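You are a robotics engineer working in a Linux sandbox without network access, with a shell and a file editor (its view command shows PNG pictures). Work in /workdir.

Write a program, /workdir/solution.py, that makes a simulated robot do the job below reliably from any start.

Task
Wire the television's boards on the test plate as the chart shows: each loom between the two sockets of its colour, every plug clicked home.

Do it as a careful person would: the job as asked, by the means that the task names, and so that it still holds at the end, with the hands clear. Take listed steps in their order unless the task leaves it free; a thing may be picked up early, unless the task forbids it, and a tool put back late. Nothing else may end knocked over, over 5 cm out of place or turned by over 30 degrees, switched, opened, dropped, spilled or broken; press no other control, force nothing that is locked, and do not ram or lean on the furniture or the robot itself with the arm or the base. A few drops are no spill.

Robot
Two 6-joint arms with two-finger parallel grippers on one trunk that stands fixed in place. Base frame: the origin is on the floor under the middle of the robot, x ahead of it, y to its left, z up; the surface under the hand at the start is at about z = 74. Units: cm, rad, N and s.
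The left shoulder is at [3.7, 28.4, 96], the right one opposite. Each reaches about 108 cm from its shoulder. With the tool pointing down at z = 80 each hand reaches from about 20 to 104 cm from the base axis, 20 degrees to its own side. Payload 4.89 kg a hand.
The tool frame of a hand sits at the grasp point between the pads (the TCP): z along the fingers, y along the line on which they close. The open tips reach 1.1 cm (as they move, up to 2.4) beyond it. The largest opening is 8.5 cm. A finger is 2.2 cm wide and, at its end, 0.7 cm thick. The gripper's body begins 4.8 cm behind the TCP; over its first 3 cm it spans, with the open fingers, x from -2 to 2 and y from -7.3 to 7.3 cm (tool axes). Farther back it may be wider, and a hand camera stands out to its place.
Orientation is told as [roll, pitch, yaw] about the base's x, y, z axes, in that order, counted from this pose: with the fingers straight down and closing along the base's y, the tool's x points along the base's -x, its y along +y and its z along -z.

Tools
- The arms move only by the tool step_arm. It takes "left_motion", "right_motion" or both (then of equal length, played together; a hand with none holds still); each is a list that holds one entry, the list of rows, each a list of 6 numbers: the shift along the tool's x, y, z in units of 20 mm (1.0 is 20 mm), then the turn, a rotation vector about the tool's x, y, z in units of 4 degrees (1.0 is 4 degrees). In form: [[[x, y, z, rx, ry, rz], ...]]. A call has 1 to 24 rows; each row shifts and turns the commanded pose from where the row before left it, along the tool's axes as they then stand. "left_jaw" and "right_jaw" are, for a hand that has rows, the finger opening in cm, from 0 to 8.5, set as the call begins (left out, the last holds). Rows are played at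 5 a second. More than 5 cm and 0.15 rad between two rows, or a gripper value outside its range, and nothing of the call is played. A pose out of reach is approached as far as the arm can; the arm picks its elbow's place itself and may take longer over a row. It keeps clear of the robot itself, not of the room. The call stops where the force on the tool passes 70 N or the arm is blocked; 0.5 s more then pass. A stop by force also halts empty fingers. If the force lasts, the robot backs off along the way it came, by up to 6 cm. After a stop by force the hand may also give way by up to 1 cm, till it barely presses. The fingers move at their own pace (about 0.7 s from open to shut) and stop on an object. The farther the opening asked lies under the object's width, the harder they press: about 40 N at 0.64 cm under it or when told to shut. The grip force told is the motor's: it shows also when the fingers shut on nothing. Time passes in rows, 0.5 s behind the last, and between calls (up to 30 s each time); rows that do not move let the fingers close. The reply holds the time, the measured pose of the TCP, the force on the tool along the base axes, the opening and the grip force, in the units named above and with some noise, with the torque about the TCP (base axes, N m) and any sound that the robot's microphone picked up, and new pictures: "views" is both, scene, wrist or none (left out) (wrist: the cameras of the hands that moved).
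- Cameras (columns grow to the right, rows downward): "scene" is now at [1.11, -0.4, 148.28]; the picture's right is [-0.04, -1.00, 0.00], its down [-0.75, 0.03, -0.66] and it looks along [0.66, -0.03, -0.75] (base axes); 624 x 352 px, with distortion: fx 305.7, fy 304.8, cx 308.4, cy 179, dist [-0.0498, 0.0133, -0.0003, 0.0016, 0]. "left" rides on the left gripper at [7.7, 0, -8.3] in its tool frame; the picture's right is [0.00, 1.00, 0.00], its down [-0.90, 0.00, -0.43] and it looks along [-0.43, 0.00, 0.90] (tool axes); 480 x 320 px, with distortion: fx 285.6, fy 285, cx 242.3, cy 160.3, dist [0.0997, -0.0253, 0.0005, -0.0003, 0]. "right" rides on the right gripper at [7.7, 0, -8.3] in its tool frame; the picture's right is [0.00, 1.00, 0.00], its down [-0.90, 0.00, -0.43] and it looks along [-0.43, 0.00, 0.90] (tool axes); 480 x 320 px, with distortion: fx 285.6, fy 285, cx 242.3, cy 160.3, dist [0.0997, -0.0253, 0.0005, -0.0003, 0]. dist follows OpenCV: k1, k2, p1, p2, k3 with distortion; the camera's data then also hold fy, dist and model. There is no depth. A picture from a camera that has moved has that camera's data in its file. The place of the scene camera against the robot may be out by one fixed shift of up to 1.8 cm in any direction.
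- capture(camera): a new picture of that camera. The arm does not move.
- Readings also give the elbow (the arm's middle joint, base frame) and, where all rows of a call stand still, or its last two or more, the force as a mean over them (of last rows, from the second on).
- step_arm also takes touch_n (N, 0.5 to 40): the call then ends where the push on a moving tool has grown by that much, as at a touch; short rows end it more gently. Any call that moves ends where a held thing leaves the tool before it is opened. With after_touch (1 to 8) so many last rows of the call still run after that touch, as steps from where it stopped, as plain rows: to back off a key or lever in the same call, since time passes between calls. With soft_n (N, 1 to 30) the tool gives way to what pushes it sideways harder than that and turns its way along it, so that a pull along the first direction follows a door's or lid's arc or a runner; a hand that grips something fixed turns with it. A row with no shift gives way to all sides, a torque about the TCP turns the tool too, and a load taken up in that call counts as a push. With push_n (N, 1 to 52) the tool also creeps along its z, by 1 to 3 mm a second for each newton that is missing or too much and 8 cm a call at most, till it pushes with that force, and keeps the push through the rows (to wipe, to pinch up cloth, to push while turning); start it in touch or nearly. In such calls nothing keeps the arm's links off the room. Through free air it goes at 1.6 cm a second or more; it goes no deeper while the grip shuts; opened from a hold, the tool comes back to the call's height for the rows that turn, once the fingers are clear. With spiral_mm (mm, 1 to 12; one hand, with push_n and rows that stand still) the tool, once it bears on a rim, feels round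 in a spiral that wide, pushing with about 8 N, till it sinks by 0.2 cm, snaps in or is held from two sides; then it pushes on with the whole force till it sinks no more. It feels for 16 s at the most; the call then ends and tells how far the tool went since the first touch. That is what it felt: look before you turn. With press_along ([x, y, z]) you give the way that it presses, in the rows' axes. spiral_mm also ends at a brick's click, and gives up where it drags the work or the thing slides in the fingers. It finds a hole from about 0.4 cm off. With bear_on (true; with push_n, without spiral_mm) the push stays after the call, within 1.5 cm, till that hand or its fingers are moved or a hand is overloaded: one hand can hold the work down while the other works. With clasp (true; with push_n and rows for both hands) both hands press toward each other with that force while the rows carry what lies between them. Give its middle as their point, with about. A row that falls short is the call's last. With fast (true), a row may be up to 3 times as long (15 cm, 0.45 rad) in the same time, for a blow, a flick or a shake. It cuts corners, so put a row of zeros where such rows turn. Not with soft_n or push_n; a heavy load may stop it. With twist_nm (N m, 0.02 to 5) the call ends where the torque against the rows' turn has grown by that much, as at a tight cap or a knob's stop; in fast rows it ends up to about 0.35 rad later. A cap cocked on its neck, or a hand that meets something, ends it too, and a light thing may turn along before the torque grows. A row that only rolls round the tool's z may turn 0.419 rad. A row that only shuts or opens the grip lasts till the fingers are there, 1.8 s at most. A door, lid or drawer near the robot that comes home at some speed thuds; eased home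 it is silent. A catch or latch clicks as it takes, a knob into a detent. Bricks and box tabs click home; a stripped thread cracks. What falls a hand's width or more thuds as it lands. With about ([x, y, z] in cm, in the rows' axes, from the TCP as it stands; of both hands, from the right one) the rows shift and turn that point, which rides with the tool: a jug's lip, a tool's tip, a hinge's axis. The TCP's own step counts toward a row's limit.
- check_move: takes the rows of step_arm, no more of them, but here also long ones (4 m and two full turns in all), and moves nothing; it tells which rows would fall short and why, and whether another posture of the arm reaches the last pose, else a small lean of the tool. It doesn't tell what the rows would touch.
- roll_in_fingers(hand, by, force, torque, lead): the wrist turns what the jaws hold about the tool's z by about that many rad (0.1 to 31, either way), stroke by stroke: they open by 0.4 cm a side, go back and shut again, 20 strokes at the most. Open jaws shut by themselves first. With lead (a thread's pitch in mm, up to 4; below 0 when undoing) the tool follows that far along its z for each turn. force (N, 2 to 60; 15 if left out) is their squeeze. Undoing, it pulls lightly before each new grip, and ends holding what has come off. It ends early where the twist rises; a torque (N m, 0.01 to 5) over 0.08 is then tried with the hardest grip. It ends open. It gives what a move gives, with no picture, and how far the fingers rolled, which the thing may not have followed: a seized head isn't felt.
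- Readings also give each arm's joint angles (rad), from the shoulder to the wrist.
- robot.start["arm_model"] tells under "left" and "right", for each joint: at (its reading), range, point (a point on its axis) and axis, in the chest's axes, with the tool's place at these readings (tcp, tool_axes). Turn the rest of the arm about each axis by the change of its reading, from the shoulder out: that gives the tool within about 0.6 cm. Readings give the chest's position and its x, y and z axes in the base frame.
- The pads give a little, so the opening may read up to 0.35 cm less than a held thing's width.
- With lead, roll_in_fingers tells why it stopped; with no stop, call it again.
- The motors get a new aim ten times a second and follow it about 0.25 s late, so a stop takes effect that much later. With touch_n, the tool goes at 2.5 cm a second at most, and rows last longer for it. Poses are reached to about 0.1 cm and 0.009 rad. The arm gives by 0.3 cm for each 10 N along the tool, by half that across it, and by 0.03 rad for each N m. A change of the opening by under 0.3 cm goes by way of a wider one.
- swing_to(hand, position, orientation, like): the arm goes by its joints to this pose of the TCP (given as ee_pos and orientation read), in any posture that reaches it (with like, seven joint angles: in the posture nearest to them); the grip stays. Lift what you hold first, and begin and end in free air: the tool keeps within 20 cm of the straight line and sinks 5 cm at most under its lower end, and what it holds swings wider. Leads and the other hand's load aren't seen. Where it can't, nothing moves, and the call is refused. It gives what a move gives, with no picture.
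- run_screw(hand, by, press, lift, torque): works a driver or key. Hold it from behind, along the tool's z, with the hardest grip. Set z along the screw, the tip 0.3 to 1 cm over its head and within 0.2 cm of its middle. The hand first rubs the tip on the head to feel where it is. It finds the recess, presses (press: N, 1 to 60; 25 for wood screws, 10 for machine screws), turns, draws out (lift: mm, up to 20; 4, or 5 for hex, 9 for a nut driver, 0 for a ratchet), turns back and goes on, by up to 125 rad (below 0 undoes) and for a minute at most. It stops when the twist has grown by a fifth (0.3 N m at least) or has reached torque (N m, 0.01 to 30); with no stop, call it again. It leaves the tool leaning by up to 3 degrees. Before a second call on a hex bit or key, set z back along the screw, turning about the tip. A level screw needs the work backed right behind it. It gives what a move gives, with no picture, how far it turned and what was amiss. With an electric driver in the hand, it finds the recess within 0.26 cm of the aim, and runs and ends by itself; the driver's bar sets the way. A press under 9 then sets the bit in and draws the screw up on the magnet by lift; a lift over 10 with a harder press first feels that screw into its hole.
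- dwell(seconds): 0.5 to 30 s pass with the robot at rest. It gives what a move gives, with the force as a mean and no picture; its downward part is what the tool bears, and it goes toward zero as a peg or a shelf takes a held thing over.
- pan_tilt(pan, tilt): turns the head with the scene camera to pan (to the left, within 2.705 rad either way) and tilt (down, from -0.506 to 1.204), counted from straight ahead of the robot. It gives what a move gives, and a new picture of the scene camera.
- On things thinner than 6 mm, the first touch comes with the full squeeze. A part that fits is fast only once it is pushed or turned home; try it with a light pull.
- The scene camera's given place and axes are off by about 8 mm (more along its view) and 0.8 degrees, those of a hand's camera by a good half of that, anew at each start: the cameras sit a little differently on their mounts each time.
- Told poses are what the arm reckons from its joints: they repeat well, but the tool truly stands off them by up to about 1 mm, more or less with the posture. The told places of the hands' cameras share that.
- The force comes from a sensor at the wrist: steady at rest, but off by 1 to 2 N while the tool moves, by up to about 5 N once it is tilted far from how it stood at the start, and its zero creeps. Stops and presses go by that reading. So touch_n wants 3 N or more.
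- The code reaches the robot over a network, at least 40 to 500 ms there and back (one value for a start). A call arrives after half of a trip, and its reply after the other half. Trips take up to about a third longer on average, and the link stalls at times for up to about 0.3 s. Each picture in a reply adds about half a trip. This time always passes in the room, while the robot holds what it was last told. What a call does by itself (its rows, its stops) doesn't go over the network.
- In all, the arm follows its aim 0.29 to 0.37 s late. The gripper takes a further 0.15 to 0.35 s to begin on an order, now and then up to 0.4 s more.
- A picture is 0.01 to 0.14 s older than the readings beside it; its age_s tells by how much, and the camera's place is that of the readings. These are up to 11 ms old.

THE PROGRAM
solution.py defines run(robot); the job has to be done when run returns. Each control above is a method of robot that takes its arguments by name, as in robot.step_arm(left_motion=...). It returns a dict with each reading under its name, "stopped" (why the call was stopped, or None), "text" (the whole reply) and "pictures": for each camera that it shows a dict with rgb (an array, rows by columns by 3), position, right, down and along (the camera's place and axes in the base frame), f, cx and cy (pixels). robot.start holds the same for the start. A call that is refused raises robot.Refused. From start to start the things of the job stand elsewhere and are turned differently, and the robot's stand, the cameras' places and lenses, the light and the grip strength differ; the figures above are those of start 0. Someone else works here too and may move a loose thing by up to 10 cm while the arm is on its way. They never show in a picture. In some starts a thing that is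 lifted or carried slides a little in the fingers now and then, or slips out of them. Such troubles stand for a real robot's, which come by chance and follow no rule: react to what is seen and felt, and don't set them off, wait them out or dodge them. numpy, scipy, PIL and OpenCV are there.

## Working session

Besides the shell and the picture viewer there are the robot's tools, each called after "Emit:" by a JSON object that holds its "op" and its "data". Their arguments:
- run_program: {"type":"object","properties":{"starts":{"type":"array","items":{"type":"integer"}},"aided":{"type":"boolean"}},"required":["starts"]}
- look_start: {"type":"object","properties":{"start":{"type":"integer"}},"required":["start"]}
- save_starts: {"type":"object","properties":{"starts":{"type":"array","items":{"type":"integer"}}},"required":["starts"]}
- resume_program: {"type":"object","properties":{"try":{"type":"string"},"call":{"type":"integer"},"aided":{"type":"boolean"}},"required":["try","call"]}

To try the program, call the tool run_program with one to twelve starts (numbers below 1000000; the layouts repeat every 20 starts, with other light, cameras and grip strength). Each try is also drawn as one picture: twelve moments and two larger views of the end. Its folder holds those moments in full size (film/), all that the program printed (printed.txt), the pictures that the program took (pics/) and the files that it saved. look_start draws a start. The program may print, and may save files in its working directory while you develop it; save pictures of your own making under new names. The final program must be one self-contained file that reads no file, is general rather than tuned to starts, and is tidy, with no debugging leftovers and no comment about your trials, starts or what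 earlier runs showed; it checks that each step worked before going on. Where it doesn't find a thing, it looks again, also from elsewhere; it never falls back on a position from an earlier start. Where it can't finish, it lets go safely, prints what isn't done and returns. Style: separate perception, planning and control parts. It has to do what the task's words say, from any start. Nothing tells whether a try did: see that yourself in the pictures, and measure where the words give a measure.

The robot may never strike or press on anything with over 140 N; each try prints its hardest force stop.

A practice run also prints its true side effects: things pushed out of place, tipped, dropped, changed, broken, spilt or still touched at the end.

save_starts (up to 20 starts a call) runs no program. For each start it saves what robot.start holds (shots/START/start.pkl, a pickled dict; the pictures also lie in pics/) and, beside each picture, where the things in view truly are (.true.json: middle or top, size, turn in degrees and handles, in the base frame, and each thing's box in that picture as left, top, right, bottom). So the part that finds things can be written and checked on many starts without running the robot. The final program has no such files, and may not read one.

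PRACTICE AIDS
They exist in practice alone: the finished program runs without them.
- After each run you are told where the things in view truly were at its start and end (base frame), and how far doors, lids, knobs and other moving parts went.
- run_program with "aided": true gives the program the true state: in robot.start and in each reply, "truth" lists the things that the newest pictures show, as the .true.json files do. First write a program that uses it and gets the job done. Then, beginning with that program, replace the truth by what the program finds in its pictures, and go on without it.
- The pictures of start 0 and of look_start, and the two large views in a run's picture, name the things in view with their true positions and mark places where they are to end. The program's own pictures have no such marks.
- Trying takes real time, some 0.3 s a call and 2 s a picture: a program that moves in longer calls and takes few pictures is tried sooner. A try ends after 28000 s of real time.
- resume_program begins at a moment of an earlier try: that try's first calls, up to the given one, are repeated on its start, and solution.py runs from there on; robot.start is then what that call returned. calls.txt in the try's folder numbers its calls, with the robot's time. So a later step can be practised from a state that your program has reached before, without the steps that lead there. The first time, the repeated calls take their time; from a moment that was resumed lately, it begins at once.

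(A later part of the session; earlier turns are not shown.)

```bash
cd /workdir && cat src/c_plug.py dev.py
```

```text
# Hue (degrees), its tolerance and the least saturation of each loom's plastic.
LOOM_TINT = {"orange": (21.5, 7, 0.52), "green": (131, 19, 0.38), "blue": (220, 10, 0.47),
             "yellow": (52, 12, 0.46), "red": (2, 10, 0.48)}


def cues(view, colour):
    """Two images: how like body, tongue and boot each pixel is, and the picture smoothed."""
    if colour not in view.cues:
        smooth = cv2.GaussianBlur(view.rgb, (0, 0), 0.6) / 255
        hue, saturation, value = np.moveaxis(cv2.cvtColor(smooth, cv2.COLOR_RGB2HSV), -1, 0)
        own_hue, tolerance, least = LOOM_TINT[colour]
        off_hue = abs((hue - own_hue + 180) % 360 - 180)
        body = step_up(3 - 3 * off_hue / tolerance) * step_up((saturation - least) / 0.08) * step_up(value * 20 - 3)
        tongue = step_up((0.27 - saturation) / 0.1) * np.clip(value / 0.7, 0, 1)
        boot = step_up((0.38 - value) / 0.1) * (1 - body * 0.7)
        view.cues[colour] = (np.dstack([body, tongue, boot]).astype(np.float32), np.sqrt(smooth))
    return view.cues[colour]


def box_outline(low, high, counts, beyond=-9.0):
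    """Points on a box's edges: place, way of the edge, the two faces' normals, length stood for."""
    rows = []
    for k, count in enumerate(counts):
        i, j = (k + 1) % 3, (k + 2) % 3
        for si, sj, n in itertools.product((-1, 1), (-1, 1), range(count)):
            point = (low + high) / 2
            point[i] += si * (high[i] - low[i]) / 2
            point[j] += sj * (high[j] - low[j]) / 2
            point[k] = low[k] + (n + 0.5) / count * (high[k] - low[k])
            if point[2] > beyond + 0.01:
                rows.append((point, np.eye(3)[k], si * np.eye(3)[i], sj * np.eye(3)[j], (high - low)[k] / count))
    return [np.array(column, np.float32) for column in zip(*rows)]


def box_skin(low, high, counts):
    """Points on a box's four long faces: place, normal, area stood for."""
    rows = []
    for k, sign in itertools.product((0, 1), (-1, 1)):
        i = 1 - k
        for m, n in itertools.product(range(counts[i]), range(counts[2])):
            point = (low + high) / 2
            point[k] += sign * (high[k] - low[k]) / 2
            point[i] = low[i] + (m + 0.5) / counts[i] * (high[i] - low[i])
            point[2] = low[2] + (n + 0.5) / counts[2] * (high[2] - low[2])
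            rows.append((point, sign * np.eye(3)[k], (high - low)[[i, 2]].prod() / counts[i] / counts[2]))
    return [np.array(column, np.float32) for column in zip(*rows)]


def distinct_fits(fits):
    """The best of (pose, score) pairs at each place, the best first."""
    kept = []
    for pose, score in sorted(fits, key=lambda fit: -fit[1]):
        if all(np.linalg.norm(pose.p - other.p) > 1.3 for other, _ in kept):
            kept.append((pose, score))
    return kept


class PlugModel:
    """Scores many poses of one colour's plug at once against pictures."""

    def __init__(self, colour):
        self.colour, self.half = colour, PLUG_WIDTH[colour] / 2
        body = (np.array([-PLUG_HALF_THICK, -self.half, PLUG_BACK]), np.array([PLUG_HALF_THICK, self.half, PLUG_FRONT]))
        tongue = (np.array([-0.3, 0.17 - self.half, PLUG_FRONT]), np.array([0.3, self.half - 0.17, PLUG_TIP]))
        self.body_outline, self.body_skin = box_outline(*body, (2, 4, 4)), box_skin(*body, (2, 4, 4))
        self.tongue_outline, self.tongue_skin = box_outline(*tongue, (1, 3, 1), PLUG_FRONT), box_skin(*tongue, (1, 3, 2))
        self.fine_outlines = (box_outline(*body, (3, 8, 8)), box_outline(*tongue, (1, 5, 2), PLUG_FRONT))
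        self.lead = np.outer([-1.55, -2.0, -2.5, -3.0, -3.6], Z).astype(np.float32)
        self.axis = np.array([[0, 0, -0.9], [0, 0, 0.2], [0, 0.7 * self.half, -0.35], [0, -0.7 * self.half, -0.35],
                              [0, 0, 1.1], [0, 0, -1.6], [0, 0, -2.3]], np.float32)

    def unhidden(self, points, eye, end):
        """Whether points beyond the body's end face at z = `end` show past the body."""
        way = eye - points
        share = (end - points[..., 2]) / np.where(abs(way[..., 2]) < 1e-4, 1e-4, way[..., 2])
        cross = points[..., :2] + share[..., None] * way[..., :2]
        return (share < 0) | (abs(cross[..., 0]) > PLUG_HALF_THICK) | (abs(cross[..., 1]) > self.half)

    def glance(self, views, p, R):
        """A quick, rough score."""
        total = 0
        for view in views:
            seen = sample(cues(view, self.colour)[0], view.project(p[:, None] + self.axis @ R.transpose(0, 2, 1)))
            total = total + (0.5 * seen[:, :4, 0].mean(1) + 0.25 * (seen[:, 4, 1] - seen[:, 4, 0])
                             + 0.1 * seen[:, 5, 2] + 0.15 * seen[:, 6, 0])
        return total / len(views)

    def score(self, views, p, R, slack=0.0):
        """From 0 to about 0.8; edges may be off by `slack`."""
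        return np.mean([self.score_in(view, p, R, slack) for view in views], axis=0)

    def score_in(self, view, p, R, slack):
        likeness, smooth = cues(view, self.colour)
        eye = np.einsum("nji,nj->ni", R, view.pose.p - p)[:, None].astype(np.float32)
        sight = eye / np.linalg.norm(eye, axis=-1, keepdims=True)
        reach = max(slack, 1.3 / view.scale_at(p.mean(0)))

        def pixels(points):
            return view.project(p[:, None] + points @ R.transpose(0, 2, 1))

        def contrast(a, b):
            change = np.linalg.norm(sample(smooth, a) - sample(smooth, b), axis=-1)
            return change / (change + 0.1)

        def mean(values, weights, doubt=1e-3):
            return ((values * weights).sum(1) + 0.3 * doubt) / (weights.sum(1) + doubt)

        def outline(points, way, first, second, length):
            out = np.cross(way, eye - points)
            weights = length * np.linalg.norm(np.cross(way, sight), axis=-1)
            weights *= (((eye - points) * first).sum(-1) > 0) ^ (((eye - points) * second).sum(-1) > 0)
            out *= (np.sign((out * (first + second)).sum(-1)) / (np.linalg.norm(out, axis=-1) + 1e-6))[..., None]
            return pixels(points - reach * out), pixels(points + reach * out), weights

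        def skin(points, normal, area):
            return sample(likeness, pixels(points)), area * np.maximum((normal * sight).sum(-1), 0)

        inner, outer, weights = outline(*self.body_outline)
        inside, outside = sample(likeness, inner)[..., 0], sample(likeness, outer)[..., 0]
        edge = mean((0.3 + 0.7 * inside) * contrast(inner, outer) * (1 - 0.35 * outside), weights)
        seen, weights = skin(*self.body_skin)
        body = mean(seen[..., 0], weights)
        inner, outer, weights = outline(*self.tongue_outline)
        weights *= self.unhidden(self.tongue_outline[0], eye, PLUG_FRONT)
        tongue_edge = mean(contrast(inner, outer) * (1 - sample(likeness, inner)[..., 0]), weights, 0.3)
        seen, weights = skin(*self.tongue_skin)
        tongue = mean(0.7 * seen[..., 1] + 0.3 - seen[..., 0] * 0.6,
                      weights * self.unhidden(self.tongue_skin[0], eye, PLUG_FRONT), 0.1)
        across = np.cross(Z, sight)
        across *= (0.25 + reach * 1.5) / (np.linalg.norm(across, axis=-1, keepdims=True) + 1e-6)
        middle = pixels(self.lead)
        seen = sample(likeness, middle)
        ridge = np.minimum(*(contrast(middle, pixels(self.lead + s * across)) for s in (-1, 1)))
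        shown = self.unhidden(self.lead, eye, PLUG_BACK) * np.array([1, 1, 1, 0.7, 0.4])
        boot = mean(seen[:, :1, 2], shown[:, :1], 0.1)
        lead = mean((seen[..., 0] * (0.3 + ridge))[:, 1:], shown[:, 1:], 0.3)
        return 0.42 * edge + 0.18 * body + 0.14 * tongue + 0.08 * tongue_edge + 0.05 * boot + 0.13 * lead

    def refine(self, views, pose, spread, rounds=9, count=120):
        """The best pose near a given one, and its score; `spread` is the doubt of each twist part."""
        spread = np.asarray(spread, float)
        dice = np.random.default_rng(0)
        twists, centre, cover = np.zeros((1, 6)), np.zeros(6), np.diag(spread ** 2)
        for k in range(rounds):
            twists = np.vstack([twists, dice.multivariate_normal(centre, cover, count * (3 if k == 0 else 1))])
            slack = min(0.25, math.sqrt(np.trace(cover[:3, :3]) / 3))
            scores = self.score(views, pose.apply(twists[:, :3]), pose.R @ turn(twists[:, 3:]), slack)
            scores -= 0.002 * np.sum((twists / np.maximum(spread, 1e-6)) ** 2, axis=1)
            twists = twists[np.argsort(-scores)[:count // 8]]
            cover = 0.35 * cover + 0.8 * np.cov(twists.T)
            centre = twists[:count // 16].mean(0)
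        best = pose.nudged(centre)
        return self.polish(views, best, spread), float(self.score(views, best.p[None], best.R[None])[0])

    def outline_from(self, eye):
        """Points on the outline as seen from `eye`, their outward ways and which cue lies inside."""
        rows = []
        for cue, (points, way, first, second, _) in enumerate(self.fine_outlines):
            shown = (((eye - points) * first).sum(-1) > 0) ^ (((eye - points) * second).sum(-1) > 0)
            if cue == 1:
                shown &= self.unhidden(points, eye, PLUG_FRONT)
            out = np.cross(way, eye - points)
            out *= (np.sign((out * (first + second)).sum(-1)) / np.linalg.norm(out, axis=-1))[:, None]
            rows.append((points[shown], out[shown], np.full(shown.sum(), cue)))
        lead = np.outer(np.linspace(-1.9, -3.1, 4), Z)
        lead = lead[self.unhidden(lead, eye, PLUG_BACK)]
        for sign in (-1, 1):
            out = np.tile(sign * unit(np.cross(Z, eye)), (len(lead), 1))
            rows.append((lead + LEAD_RADIUS * out, out, np.zeros(len(lead), int)))
        return [np.concatenate(column) for column in zip(*rows)]

    def edges_seen(self, view, pose):
        """Outline points, with the pixel at which each edge really shows and the edge's normal there."""
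        likeness, smooth = cues(view, self.colour)
        points, out, cue = self.outline_from(pose.local(view.pose.p))
        at = view.project(pose.apply(points))
        normal = view.project(pose.apply(points + 0.05 * out)) - at
        normal /= np.linalg.norm(normal, axis=-1, keepdims=True) + 1e-9
        steps = np.arange(-5, 5.01, 0.5)
        line = at[:, None] + steps[:, None] * normal[:, None]
        tones, within = sample(smooth, line) ** 2, sample(likeness, line)[np.arange(len(cue)), :-8, cue]
        change, steps = np.linalg.norm(tones[:, 6:-2] - tones[:, 2:-6], axis=-1), steps[4:-4]
        merit = change * (0.1 + within) * np.exp(-(steps / 3) ** 2)
        weights = change ** 3 * (abs(steps - steps[np.argmax(merit, axis=1)][:, None]) < 1.6) + 1e-12
        offset = (weights * steps).sum(1) / weights.sum(1)
        good = (merit.max(1) > 0.03) & view.shows(at, 5)
        return points[good], (at + offset[:, None] * normal)[good], normal[good]

    def polish(self, views, pose, spread):
        """A good fit drawn onto the edges that the pictures show."""
        spread = np.asarray(spread, float)
        amounts = np.zeros(6)
        for _ in range(3):
            edges = [self.edges_seen(view, pose.nudged(amounts * spread)) for view in views]

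            def misfit(x):
                at = pose.nudged(x * spread)
                return np.concatenate([x] + [((view.project(at.apply(points)) - pixels) * normals).sum(1) / 0.5
                                             for view, (points, pixels, normals) in zip(views, edges)])

            amounts = least_squares(misfit, amounts, loss="cauchy", max_nfev=8).x
        return pose.nudged(amounts * spread)

    def search(self, views, p, R, spread, most):
        """Up to `most` distinct fits, the best first, grown from the most promising of many poses."""
        keep = np.argsort(-self.glance(views, p, R))[:2000]
        p, R = p[keep], R[keep]
        scores = self.score(views, p, R, 0.25)
        fits = []
        while len(fits) < most and len(p) and scores.max() > 0.3:
            k = np.argmax(scores)
            fits.append(self.refine(views, Pose(p[k], R[k]), spread))
            scores[(np.linalg.norm(p - p[k], axis=1) < 1.0) & (R[:, :, 2] @ R[k, :, 2] > 0.7)] = 0
        return distinct_fits(fits)

    def clearest(self, views, plug):
        """The views but for the one that shows the plug worst."""
        return sorted(views, key=lambda view: -self.score([view], plug.p[None], plug.R[None], 0.15)[0])[:-1]

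    def solid(self, views, points):
        """The points that lie within a patch of the plug's colour in every view."""
        for view in views:
            if len(points):
                width = max(1, round(0.6 * view.scale_at(points.mean(0))))
                patch = cv2.blur(cues(view, self.colour)[0][..., 0], (width, width))
                points = points[sample(patch, view.project(points)) > 0.6]
        return points


def plug_axes(tongue, face):
    return np.column_stack([face, np.cross(tongue, face), tongue])


# The doubt of a plug's pose, along and about its own axes, where a fit begins.
LYING_SPREAD = (0, 0.2, 0.2, 0.12, 0, 0)
FREE_SPREAD = (0.25, 0.25, 0.25, 0.2, 0.2, 0.25)
NEAR_SPREAD = (0.12, 0.12, 0.12, 0.1, 0.1, 0.15)
HELD_SPREAD = (0.005, 0.08, 0.3, 0.08, 0.002, 0.01)
SURE_FIT, FAIR_FIT = 0.55, 0.49


@dataclass(frozen=True)
class Loom:
    """A loom that is not plugged in: its two plugs, points along its lead, and how well it was seen."""
    plugs: tuple
    lead: np.ndarray
    merit: float


def find_lying(model, views, points):
    """Fits of plugs that lie flat with their middles near any of the given points."""
    points = model.solid(views, points)
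    if not len(points):
        return []
    axes = turn(np.outer(np.radians(np.arange(0, 360, 15)), Z)) @ plug_axes(X, Z)
    return model.search(views, np.repeat(points, len(axes), 0), np.tile(axes, (len(points), 1, 1)), LYING_SPREAD, 6)


def find_anyhow(model, views, points, is_free):
    """Fits of plugs that stand, lean or lie, the best first; one of three or more views may miss a plug.

    `points` are the places to try; `is_free` tells which places can hold a plug's middle.
    """
    dice, fits = np.random.default_rng(0), []
    for pair in itertools.combinations(views, 2):
        places = model.solid(pair, points)
        places = places[is_free(places)] if len(places) else places
        if not len(places):
            continue
        axes = Rotation.from_quat(dice.normal(size=(min(150000, 600 * len(places)), 4))).as_matrix()
        axes = axes[axes[:, 2, 2] < 0.25]
        for plug, score in model.search(pair, places[dice.integers(len(places), size=len(axes))], axes, FREE_SPREAD, 8):
            if len(views) > 2 and score > 0.45:
                plug, score = model.refine(model.clearest(views, plug), plug, NEAR_SPREAD)
            if score > 0.45 and plug.R[2, 2] < 0.45 and is_free(plug.p[None])[0]:
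                fits.append((plug, score))
    return distinct_fits(fits)


def height_in_socket(model, view, seat):
    """How far above `seat` the plug in a socket stands, and how well it shows there."""
    heights = np.arange(-0.2, 1.1, 0.05)
    scores = model.score([view], seat.p + np.outer(heights, Z), np.tile(seat.R, (len(heights), 1, 1)), 0.1)
    return float(heights[np.argmax(scores)]), float(scores.max())


def trace_lead(view, colour, plug):
    """Points along the half of a lying loom's lead that begins at this plug."""
    step, turns = 0.6, np.radians(np.arange(-24, 25, 4))
    tint = colourness(cv2.GaussianBlur(view.rgb, (0, 0), 0.8), colour)
    tint = (tint * (0.5 + 0.5 * cv2.dilate(cues(view, colour)[0][..., 0], np.ones((3, 3))))).astype(np.float32)
    start = plug.apply([0, 0, PLUG_BACK - 0.3])
    paths = np.array([[[start[0], start[1], plug.p[2] - PLUG_HALF_THICK + LEAD_RADIUS]]])
    headings, merits = np.array([math.atan2(-plug.R[1, 2], -plug.R[0, 2])]), np.zeros(1)
    for _ in range(round(LEAD_LENGTH / 2 / step)):
        ahead = headings[:, None] + turns
        ends = paths[:, -1:] + step * np.stack([np.cos(ahead), np.sin(ahead), 0 * ahead], -1)
        gains = merits[:, None] + sample(tint, view.project(ends)) - 60 * turns ** 2
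        path, bend = np.unravel_index(np.argsort(-gains, axis=None)[:150], gains.shape)
        paths = np.concatenate([paths[path], ends[path, bend][:, None]], axis=1)
        headings, merits = ahead[path, bend], gains[path, bend]
    return paths[0]




def find_loom(model, view, points):
    """The loom that lies flat with its plugs near the given points, or None."""
    fits = [(plug, score, trace_lead(view, model.colour, plug))
            for plug, score in find_lying(model, [view], points)[:4] if score > 0.45]
    looms = []
    for (first, score_1, half_1), (second, score_2, half_2) in itertools.combinations(fits, 2):
        apart = np.linalg.norm(half_1[-3:, None] - half_2[-3:], axis=-1).min()
        merit = (score_1 + score_2) / 2 - 0.015 * min(apart, 6)
        if merit > FAIR_FIT and np.linalg.norm(first.p - second.p) < LEAD_LENGTH + 4:
            looms.append(Loom((first, second), np.vstack([half_1, half_2]), merit))
    return max(looms, key=lambda loom: loom.merit, default=None)


# ---------------------------------------------------------------- development wrapper
import pickle, time as _time, traceback
np.set_printoptions(formatter={'float':lambda x:('%.2f'%x).replace('-0.00','0').replace('0.00','0')},linewidth=200)
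LOG=open('log.txt','w')
def log(*a): print(*a,file=LOG,flush=True)
class Spy:
    def __init__(s,robot):
        s.robot=robot; s.start=robot.start; s.Refused=robot.Refused; s.truth=robot.start.get('truth'); s.n=0; s.tag=''; s.job=None
    def __getattr__(s,name):
        f=getattr(s.robot,name)
        def g(**kw):
            r=f(**kw); s.n+=1
            if r.get('truth'): s.truth=r['truth']
            if name=='step_arm':
                ex=[l for l in r['text'].split('\n') if not l.startswith(('left_','right_','chest','head pan','time','left joints','right joints'))]
                ex=[e for e in ex if not e.startswith(('the left tool went','the right tool went','heard: snap')) and 'it sank and bears' not in e]
                if ex: log('      [%d]'%s.n,[e[:220] for e in ex])
            if name=='check_move' and 'short' in r['text']: log('      [%d] check:'%s.n,r['text'][:160].replace('\n',' '))
            for c,p in (r.get('pictures') or {}).items():
                q=dict(p); q['tag']=s.tag; q['cam']=c; q['truth']=r.get('truth'); j=s.job; b=j and j.bench
                if b: q.update(plate=(b.plate.p,b.plate.R),mount=dict(b.survey.mount),chart=b.chart and (b.chart.p,b.chart.R),home=set(b.home),sway=dict(b.sway),loose={k:(v.p,v.R) for k,v in b.loose.items()},tool=c in j.arms and (j.arms[c].pose.p,j.arms[c].pose.R))
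                pickle.dump(q,open('p%03d_%s.pkl'%(s.n,s.tag),'wb'))
            return r
        return g
    def things(s,pre):
        t=s.truth or []
        t=t['things'] if isinstance(t,dict) else t
        return [x for x in t if x['name'].startswith(pre)]
SPY=None
def show(v):
    if isinstance(v,Pose):
        P=SPY.job.bench.plate if SPY.job.bench else Pose(np.zeros(3),np.eye(3))
        return 'P(%s a%s n%s)'%(P.local(v.p),P.R.T@v.R[:,2],P.R.T@v.R[:,0])
    if isinstance(v,Grasp): return 'G(slant%.0f at%s play%.2f c%.2f)'%(np.degrees(np.arcsin(np.clip(v.hold.R[2,2],-1,1))),v.hold.apply([0,0,finger_reach(v.width)]),v.play,v.cost)
    if isinstance(v,Arm): return v.hand
    if isinstance(v,(list,tuple)): return '['+' '.join(show(x) for x in v[:4])+']'
    if isinstance(v,float): return '%.2f'%v
    if isinstance(v,(str,int,bool,type(None))): return str(v)
    if isinstance(v,np.ndarray) and v.size<7: return str(v)
    return '.'
class T(tuple):
    def __new__(c,*a): return tuple.__new__(c,a)
    def __repr__(s): return '%s y%.0f t%.0f'%s
def tell(c):
    P=SPY.job.bench.plate
    return [T(P.local(x['centre']),x['yaw'],x['tilt']) for x in SPY.things(c+' plug')]
def wrap(cls,name,tag=True,ret=True,args=True):
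    f=getattr(cls,name)
    def g(self,*a,**k):
        old=SPY.tag; c=[x for x in a if isinstance(x,str)]
        if tag: SPY.tag=(c[0][0]+'_' if c else '')+name
        if args: log('[%d] %s'%(SPY.n,name),*[show(x) for x in a])
        try: r=f(self,*a,**k)
        except Trouble as t: log('   TROUBLE in',name,t); raise
        finally: SPY.tag=old
        if ret and r is not None: log('   %s ->'%name,show(r))
        if name in('look_closely','search') and SPY.truth: log('   truth',tell(c[0]))
        if name=='plug_in' and SPY.truth: log('   truth',tell(c[0]))
        if name=='close_on': log('   opening %.2f off'%a[0].opening,a[0].pose.p-(a[1]@a[2].hold).p)
        if name=='find_bench': log('   plate',(b:=self.bench).plate.p,np.degrees(rotvec_of(b.plate.R)[2]).round(2),'chart',b.chart and b.chart.p,'rms %.2f'%np.sqrt(np.mean(b.survey.residual**2)),[len(x[2]) for x in b.survey.sightings])
        return r
    setattr(cls,name,g)
for _n in 'find_bench look_closely search close_on plug_in shift_plug lay_ready first_plug second_plug recover inspect'.split():
    if hasattr(Job,_n): wrap(Job,_n)
wrap(Job,'look_over',args=False)
_pf=Job.plan_first
def _plan_first(self,arm,c,plug,twin,stand):
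    r=_pf(self,arm,c,plug,twin,stand); log('   plan_first',show(plug),'twin',plug.local(twin.p),stand,r and 'swing %.0f top %.0f'%(np.degrees(np.arccos(np.clip(plug.R[:,2]@(r[1][1]@r[0].hold.inverse()).R[:,0],-1,1))),r[2][0].p[2]-76)); return r
Job.plan_first=_plan_first
_go=Arm.go
def _go2(self,waypoints,**k):
    if SPY.tag.endswith('first_plug') and k=={'step':1.0} and len(waypoints)==2:
        c=[c for c in SOCKETS if c[0]==SPY.tag[0]][0]; old=SPY.tag; SPY.tag=c[0]+'_hang'
        self.picture(); SPY.tag=old; t=tell(c)
        if len(t)==2: t.sort(key=lambda x:-x[0][2]); log('   hang',t[1][0]-t[0][0],t)
    return _go(self,waypoints,**k)
Arm.go=_go2
_his=height_in_socket
def height_in_socket(m,v,seat):
    r=_his(m,v,seat); log('   height',m.colour,SPY.job.bench.plate.local(seat.p)[:2],'%.2f %.2f'%r) if r[0]>0.2 else 0; return r

_pd=Arm.press_down
def _press(self,*a):
    p=self.pose.p; r=_pd(self,*a); log('   press',a,r,'went',self.pose.p-p,'force',self.force,'opening %.2f'%self.opening); return r
Arm.press_down=_press
_rf=PlugModel.refine
def _refine(self,views,pose,spread,*a,**k):
    r=_rf(self,views,pose,spread,*a,**k)
    if traceback.extract_stack()[-2].name not in('search','find_anyhow'):
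        d=pose.inverse()@r[0]; log('   refine %.2f by'%r[1],d.p,np.degrees(rotvec_of(d.R)).round(0),show(r[0]),'truth',[t for t in tell(self.colour) if np.linalg.norm(t[0]-SPY.job.bench.plate.local(r[0].p))<2][:1])
    return r
PlugModel.refine=_refine
_init=Job.__init__
def _jinit(self,robot): _init(self,robot); SPY.job=self
Job.__init__=_jinit
_run=run
def run(robot):
    global SPY
    SPY=Spy(robot); t=_time.time()
    try: _run(SPY)
    finally: log('real time %.0f s'%(_time.time()-t))
```

```bash
cd /workdir && cat src/b_plate.py; cat tmp/mk.py tmp/pm.py tmp/odd.sh tmp/trk.py tmp/pv.py tmp/pj.py build.sh
```

```text
# =============================================================================================
# PERCEPTION
# =============================================================================================

class View:
    """A picture with its camera; `mount` corrects the camera's told place, in its own axes."""

    def __init__(self, picture, mount=None):
        self.rgb = np.asarray(picture["rgb"], np.float32)
        axes = np.column_stack([picture["right"], picture["down"], picture["along"]])
        self.told = Pose(np.asarray(picture["position"], float), Rotation.from_matrix(axes).as_matrix())
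        self.pose = self.told if mount is None else self.told.nudged(mount)
        self.focal = np.array([picture["f"], picture.get("fy", picture["f"])], float)
        self.centre = np.array([picture["cx"], picture["cy"]], float)
        self.dist = np.asarray(picture.get("dist", np.zeros(5)), float)
        self.size = np.array(self.rgb.shape[1::-1])
        self.cues = {}

    def project(self, points, pose=None):
        """Pixels of base-frame points; those behind or far beside the lens land off the picture."""
        q = (pose or self.pose).local(points)
        depth = np.maximum(q[..., 2], 1e-3)
        x, y = q[..., 0] / depth, q[..., 1] / depth
        r2 = np.minimum(x * x + y * y, 1.6)
        k1, k2, p1, p2, k3 = self.dist
        gain = 1 + r2 * (k1 + r2 * (k2 + r2 * k3))
        x, y = np.clip(x, -3, 3), np.clip(y, -3, 3)
        u = x * gain + 2 * p1 * x * y + p2 * (r2 + 2 * x * x)
        v = y * gain + p1 * (r2 + 2 * y * y) + 2 * p2 * x * y
        return np.stack([u, v], -1) * self.focal + self.centre

    def rays(self, pixels):
        """Base-frame directions of the rays through pixels, scaled to a depth of one."""
        lens = np.array([[self.focal[0], 0, self.centre[0]], [0, self.focal[1], self.centre[1]], [0, 0, 1]])
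        flat = cv2.undistortPoints(np.asarray(pixels, float).reshape(-1, 1, 2), lens, self.dist)[:, 0]
        return np.column_stack([flat, np.ones(len(flat))]) @ self.pose.R.T

    def shows(self, pixels, margin=0):
        return np.all((pixels >= margin) & (pixels <= self.size - 1 - margin), axis=-1)

    def scale_at(self, point):
        """Pixels per cm at a point."""
        return self.focal[0] / max(self.pose.local(point)[2], 1.0)


def sample(image, pixels):
    """Bilinear readings of an image at an array of pixels; zero off the picture."""
    shape = pixels.shape[:-1]
    flat = pixels.reshape(-1, 2).astype(np.float32)
    count = len(flat)
    flat = np.concatenate([flat, np.zeros((-count % 1024, 2), np.float32)]).reshape(-1, 1024, 2)
    out = cv2.remap(image, flat, None, cv2.INTER_LINEAR, borderMode=cv2.BORDER_CONSTANT)
    return out.reshape((-1,) + image.shape[2:])[:count].reshape(shape + image.shape[2:])


def level_grid(frame, xs, ys, z=0.0):
    gx, gy = np.meshgrid(xs, ys, indexing="ij")
    return frame.apply(np.stack([gx, gy, np.full_like(gx, z)], -1))


def step_up(x):
    return 0.5 + 0.5 * np.tanh(x)


def colourness(rgb, colour):
    """How strongly pixels lean towards a loom's colour; about zero for white, grey and black."""
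    r, g, b = rgb[..., 0], rgb[..., 1], rgb[..., 2]
    return {"red": r - g, "orange": r - b, "yellow": (r + g) / 2 - b,
            "green": g - (r + b) / 2, "blue": b - r}[colour]


def plate_pose(x, y, yaw, z=TABLE_Z):
    return Pose(np.array([x, y, z]), turn(yaw * Z))


def find_plate(view):
    """Rough pose of the plate, from the pattern of its green and brown boards; or None."""
    cell = 0.4
    xs, ys = np.arange(25, 125, cell), np.arange(-70, 70, cell)
    top = sample(view.rgb, view.project(level_grid(plate_pose(0, 0, 0), xs, ys, BOARD_Z)))
    r, g, b = np.moveaxis(top / (top.sum(-1, keepdims=True) + 40), -1, 0)
    seen = np.dstack([np.clip(g - np.maximum(r, b), 0, 0.08), np.clip(r - g - 0.03, 0, 0.08)])
    reach = np.arange(-26, 26.01, cell)
    best = (0.55, None)
    for yaw in np.radians(np.arange(-24, 25, 2)):
        at = level_grid(plate_pose(0, 0, -yaw), reach[22:-22], reach)
        pattern = np.zeros(at.shape[:2] + (2,), np.float32)
        for layer, boards in enumerate((GREEN_BOARDS, BROWN_BOARDS)):
            for x0, x1, y0, y1 in boards:
                pattern[(at[..., 0] > x0) & (at[..., 0] < x1) & (at[..., 1] > y0) & (at[..., 1] < y1), layer] = 1
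        match = cv2.matchTemplate(seen.astype(np.float32), pattern, cv2.TM_CCOEFF_NORMED)
        i, j = np.unravel_index(np.argmax(match), match.shape)
        if match[i, j] > best[0]:
            best = (match[i, j], plate_pose(xs[i] - reach[22], ys[j] - reach[0], yaw))
    return best[1]


def find_chart(view, plate):
    """The middle of the chart's foot as a pose in the plate's frame, or None."""
    cell = 0.3
    xs, ys = np.arange(9, 36, cell), np.arange(-52, 52, cell)
    pale = sample(cv2.GaussianBlur(view.rgb, (0, 0), 0.6).min(-1), view.project(level_grid(plate, xs, ys)))
    seen = step_up((pale / (np.percentile(pale, 92) + 1) - 0.75) / 0.08).astype(np.float32)
    deep, wide = np.arange(-6, 9, cell), np.arange(-27, 27, cell)
    best = (0.35, None)
    for yaw in np.radians(np.arange(-14, 15, 1)):
        x, y, _ = np.moveaxis(level_grid(plate_pose(0, 0, -yaw), deep, wide), -1, 0)
        sheet = (x > 0) & (x < 3) & (abs(y) < CHART_HALF_WIDTH)
        round_it = (x > -1.2) & (x < 3) & (abs(y) < CHART_HALF_WIDTH + 4) & ~sheet
        pattern = (sheet / sheet.sum() - round_it / round_it.sum()).astype(np.float32)
        match = cv2.matchTemplate(np.pad(seen, ((20, 0), (0, 0))), pattern, cv2.TM_CCORR)
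        i, j = np.unravel_index(np.argmax(match), match.shape)
        if match[i, j] > best[0]:
            best = (match[i, j], plate_pose(xs[0] + (i - 20) * cell - deep[0], ys[j] - wide[0], yaw, 0.0))
    return best[1]


def mouth_match(view, plate, colour, mouth, reach, cell):
    """Likeness to a socket's top (a coloured frame round a grey mouth) for shifts up to `reach`."""
    half_x, half_y = 0.40, PLUG_WIDTH[colour] / 2 - 0.07
    nx, ny, n = round((half_x + 0.2) / cell), round((half_y + 0.19) / cell), round(reach / cell)
    gx, gy = np.meshgrid(np.arange(-nx, nx + 1) * cell, np.arange(-ny, ny + 1) * cell, indexing="ij")
    soft = 0.9 / view.scale_at(plate.apply(mouth))
    pattern = -(1 + np.tanh((half_x - abs(gx)) / soft)) * (1 + np.tanh((half_y - abs(gy)) / soft))
    points = level_grid(plate, mouth[0] + np.arange(-nx - n, nx + n + 1) * cell,
                        mouth[1] + np.arange(-ny - n, ny + n + 1) * cell, mouth[2])
    seen = sample(colourness(view.rgb, colour), view.project(points))
    seen = np.maximum(seen, 0).astype(np.float32)
    pattern = (pattern - pattern.mean()).astype(np.float32)
    depth = cv2.matchTemplate(seen, pattern, cv2.TM_CCORR) / np.sum(pattern ** 2) * 4
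    return cv2.matchTemplate(seen, pattern, cv2.TM_CCOEFF_NORMED) * np.clip(depth / 20, 0, 1)


def all_sockets():
    return [(colour, k, np.array(mouth)) for colour, pair in SOCKETS.items() for k, mouth in enumerate(pair)]


def align_plate(view, plate, reach=4.0):
    """The plate shifted and turned to where its sockets show in a view from above."""
    cell = 0.1
    maps = [(mouth, cv2.dilate(np.maximum(mouth_match(view, plate, colour, mouth, reach + 1.5, cell), 0) ** 3,
                               np.ones((5, 5))))
            for colour, _, mouth in all_sockets()]
    n, rim = round(reach / cell), round(1.5 / cell)
    best = (-1, None)
    for yaw in np.radians(np.arange(-4, 4.1, 0.5)):
        total = 0
        for mouth, match in maps:
            i, j = rim + np.round((turn(yaw * Z) @ mouth - mouth)[:2] / cell).astype(int)
            total = total + match[i:i + 2 * n + 1, j:j + 2 * n + 1]
        total = cv2.blur(total, (3, 3))
        i, j = np.unravel_index(np.argmax(total), total.shape)
        if total[i, j] > best[0]:
            best = (total[i, j], plate.nudged([(i - n) * cell, (j - n) * cell, 0, 0, 0, yaw]))
    return best[1]


def spot_mouths(view, plate, reach, wanted=None):
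    """{(colour, index): pixel} of the empty socket mouths seen within `reach` of their places."""
    cell, found = 0.03, {}
    for colour, k, mouth in all_sockets():
        centre = plate.apply(mouth)
        scale = view.scale_at(centre)
        if (wanted is not None and (colour, k) not in wanted) or unit(view.pose.p - centre)[2] < 0.4:
            continue
        if not view.shows(view.project(centre), scale * (PLUG_WIDTH[colour] / 2 + 0.4)):
            continue
        match = mouth_match(view, plate, colour, mouth, reach, cell)
        i, j = np.unravel_index(np.argmax(match), match.shape)
        if match[i, j] < 0.75 or min(i, j) == 0 or max(i, j) == len(match) - 1:
            continue
        peak = [k0 + 0.5 * (a - c) / min(a - 2 * b + c, -1e-9)
                for k0, (a, b, c) in ((i, match[i - 1:i + 2, j]), (j, match[i, j - 1:j + 2]))]
        shift = (np.array(peak) - len(match) // 2) * cell
        found[colour, k] = view.project(plate.apply(mouth + np.append(shift, 0)))
    return found


class Survey:
    """The plate's pose and the hand cameras' true mounts, fitted to all sightings of sockets."""

    def __init__(self, plate):
        self.plate = plate
        self.mount = {hand: np.zeros(6) for hand in HANDS}
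        self.sightings = []

    def add(self, hand, view, mouths):
        if len(mouths) >= 2:
            places = np.array([SOCKETS[colour][k] for colour, k in mouths])
            self.sightings.append((hand, view, places, np.array(list(mouths.values()))))

    def count(self, hand):
        return sum(1 for sighting in self.sightings if sighting[0] == hand)

    def solve(self):
        """Refit; each view may stand a little off its told pose, as the arm does."""
        def misfit(x):
            plate = plate_pose(*x[:4])
            mounts = dict(zip(HANDS, x[4:16].reshape(2, 6)))
            out = [[(x[3] - TABLE_Z) / 0.15], x[4:16] / np.tile([0.5] * 3 + [0.01] * 3, 2) * 0.5]
            for (hand, view, places, pixels), slack in zip(self.sightings, x[16:].reshape(-1, 3)):
                camera = view.told.nudged(mounts[hand]).shifted(slack)
                out += [(view.project(plate.apply(places), camera) - pixels).ravel() / 0.4, slack / 0.05]
            return np.concatenate(out)

        first = np.concatenate([self.plate.p[:2], [rotvec_of(self.plate.R)[2], self.plate.p[2]],
                                *self.mount.values(), np.zeros(3 * len(self.sightings))])
        x = least_squares(misfit, first, loss="soft_l1", x_scale="jac").x
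        self.plate = plate_pose(*x[:4])
        self.mount = dict(zip(HANDS, x[4:16].reshape(2, 6)))
        self.residual = misfit(x)


import pickle,sys,numpy as np
def header(f):
    q=pickle.load(open(f,'rb'))
    state=dict(plate=[x.tolist() for x in q['plate']],chart=[x.tolist() for x in q['chart']],mount={k:v.tolist() for k,v in q['mount'].items()},home=q['home'],sway=q['sway'],loose={k:[x.tolist() for x in v] for k,v in q['loose'].items()})
    return '''
STATE=%r
def restore(robot):
    job=Job(robot); job.bench=b=Bench(Pose(*map(np.array,STATE['plate'])),Pose(*map(np.array,STATE['chart']))); b.survey.mount={k:np.array(v) for k,v in STATE['mount'].items()}
    b.home=set(STATE['home']); b.sway=dict(STATE['sway']); b.loose={k:Pose(*map(np.array,v)) for k,v in STATE['loose'].items()}
    for arm in job.arms.values(): arm.jaw=0 if robot.start[arm.hand+'_gripper_force']>5 else round(min(arm.opening,8.5),2)
    return job,b
'''%state
open('tmp/x1.py','w').write(header(sys.argv[1])+sys.stdin.read())
import sys,cv2,numpy as np,pickle
out,sc,cols=sys.argv[1],float(sys.argv[2]),int(sys.argv[3])
ims=[np.ascontiguousarray(pickle.load(open(f,'rb'))['rgb'][...,::-1]) for f in sys.argv[4:]]
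ims=[cv2.resize(i,(int(480*sc),int(320*sc)),interpolation=cv2.INTER_CUBIC if sc>=1 else cv2.INTER_AREA) for i in ims]
for i,f in zip(ims,sys.argv[4:]): cv2.putText(i,f.split('/')[-1][:-4],(4,14),0,0.5,(0,255,255),1)
while len(ims)%cols: ims.append(ims[0]*0)
cv2.imwrite(out,np.vstack([np.hstack(ims[i:i+cols]) for i in range(0,len(ims),cols)]))
#!/bin/sh
# unusual lines of the logs
for d in "$@"; do echo "== $d"; grep -n -E 'TROUBLE|heard|search |lay_ready|shift_plug ->|press .* False|height|check:|stopped|Traceback|real time' $d/log.txt | grep -v 'force on the tool changed' | sed -e 's/P([^)]*)//g' | cut -c1-${W:-130}; done
import sys,pickle,glob,numpy as np
run,c=sys.argv[1:3]; lo,hi=map(int,sys.argv[3:5])
for f in sorted(glob.glob(f'runs/{run}/p*.pkl')):
    n=int(f.split('/p')[-1][:3])
    if not lo<=n<=hi: continue
    q=pickle.load(open(f,'rb')); t=q['truth'] or []
    t=t['things'] if isinstance(t,dict) else t
    print(f.split('/')[-1][:-4],[(np.round(np.array(x['centre'])-q['plate'][0],1).tolist(),x.get('yaw'),x.get('tilt')) if 'plug' in x['name'] else np.round(np.array(x['centre'])-q['plate'][0],1).tolist() for x in t if x['name'].startswith(c)])
import sys; sys.path.insert(0,'/workdir')
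exec(open('/workdir/src/a_head.py').read()+open('/workdir/src/b_plate.py').read()+open('/workdir/src/c_plug.py').read()+open('/workdir/src/e_plan.py').read())
import pickle,glob,time,json
np.set_printoptions(precision=2,suppress=True,linewidth=220)
mp,mm=pickle.load(open('/workdir/tmp/ba.pkl','rb'))
def load(f):
    q=pickle.load(open(f,'rb')); run=f.split('/')[-2]
    v=View(q,mm[(run,q['cam'])] if run.startswith('009') else q['mount'][q['cam']] if 'mount' in q else None); v.q=q
    return v
def truth(v,c): return [x for x in v.q['truth'] if x['name']==c+' plug']
def draw(v,c,pose,size=80,out=200,txt=''):
    u=v.project(pose.p); k=out/size
    im=cv2.resize(cv2.getRectSubPix(v.rgb.astype(np.uint8),(size,size),tuple(map(float,u)))[...,::-1],(out,out),interpolation=cv2.INTER_CUBIC)
    h=PLUG_WIDTH[c]/2
    for lo,hi in (((-.5,-h,-1.35),(.5,h,.65)),((-.3,.17-h,.65),(.3,h-.17,1.35))):
        C=np.array(list(itertools.product(*zip(lo,hi))))
        U=((v.project(pose.apply(C))-u+(size-1)/2+.5)*k-.5)
        for i,j in itertools.combinations(range(8),2):
            if bin(i^j).count('1')==1: cv2.line(im,tuple((U[i]*16).astype(int).tolist()),tuple((U[j]*16).astype(int).tolist()),(255,0,255),1,cv2.LINE_AA,4)
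    cv2.putText(im,txt,(2,12),0,0.45,(0,255,255),1)
    return im
def sheet(ims,cols,name='/workdir/tmp/m.png'):
    while len(ims)%cols: ims.append(ims[0]*0)
    cv2.imwrite(name,np.vstack([np.hstack(ims[i:i+cols]) for i in range(0,len(ims),cols)]))
exec(open('/workdir/tmp/pv.py').read())
exec(open('/workdir/src/f_arm.py').read()+open('/workdir/src/g_job.py').read())
def bench_of(q):
    b=Bench(Pose(*q['plate']),q['chart'] and Pose(*q['chart'])); b.home=set(q['home']); b.sway=dict(q['sway']); b.loose={k:Pose(*v) for k,v in q['loose'].items()}; b.survey.mount=q['mount']
    return b
#!/bin/sh
# ./build.sh [extra files]: concatenates the sources
cd /workdir && cat src/*.py "$@" > solution.py && python -m pyflakes solution.py 2>/dev/null; python -c "import ast;ast.parse(open('/workdir/solution.py').read())"
```

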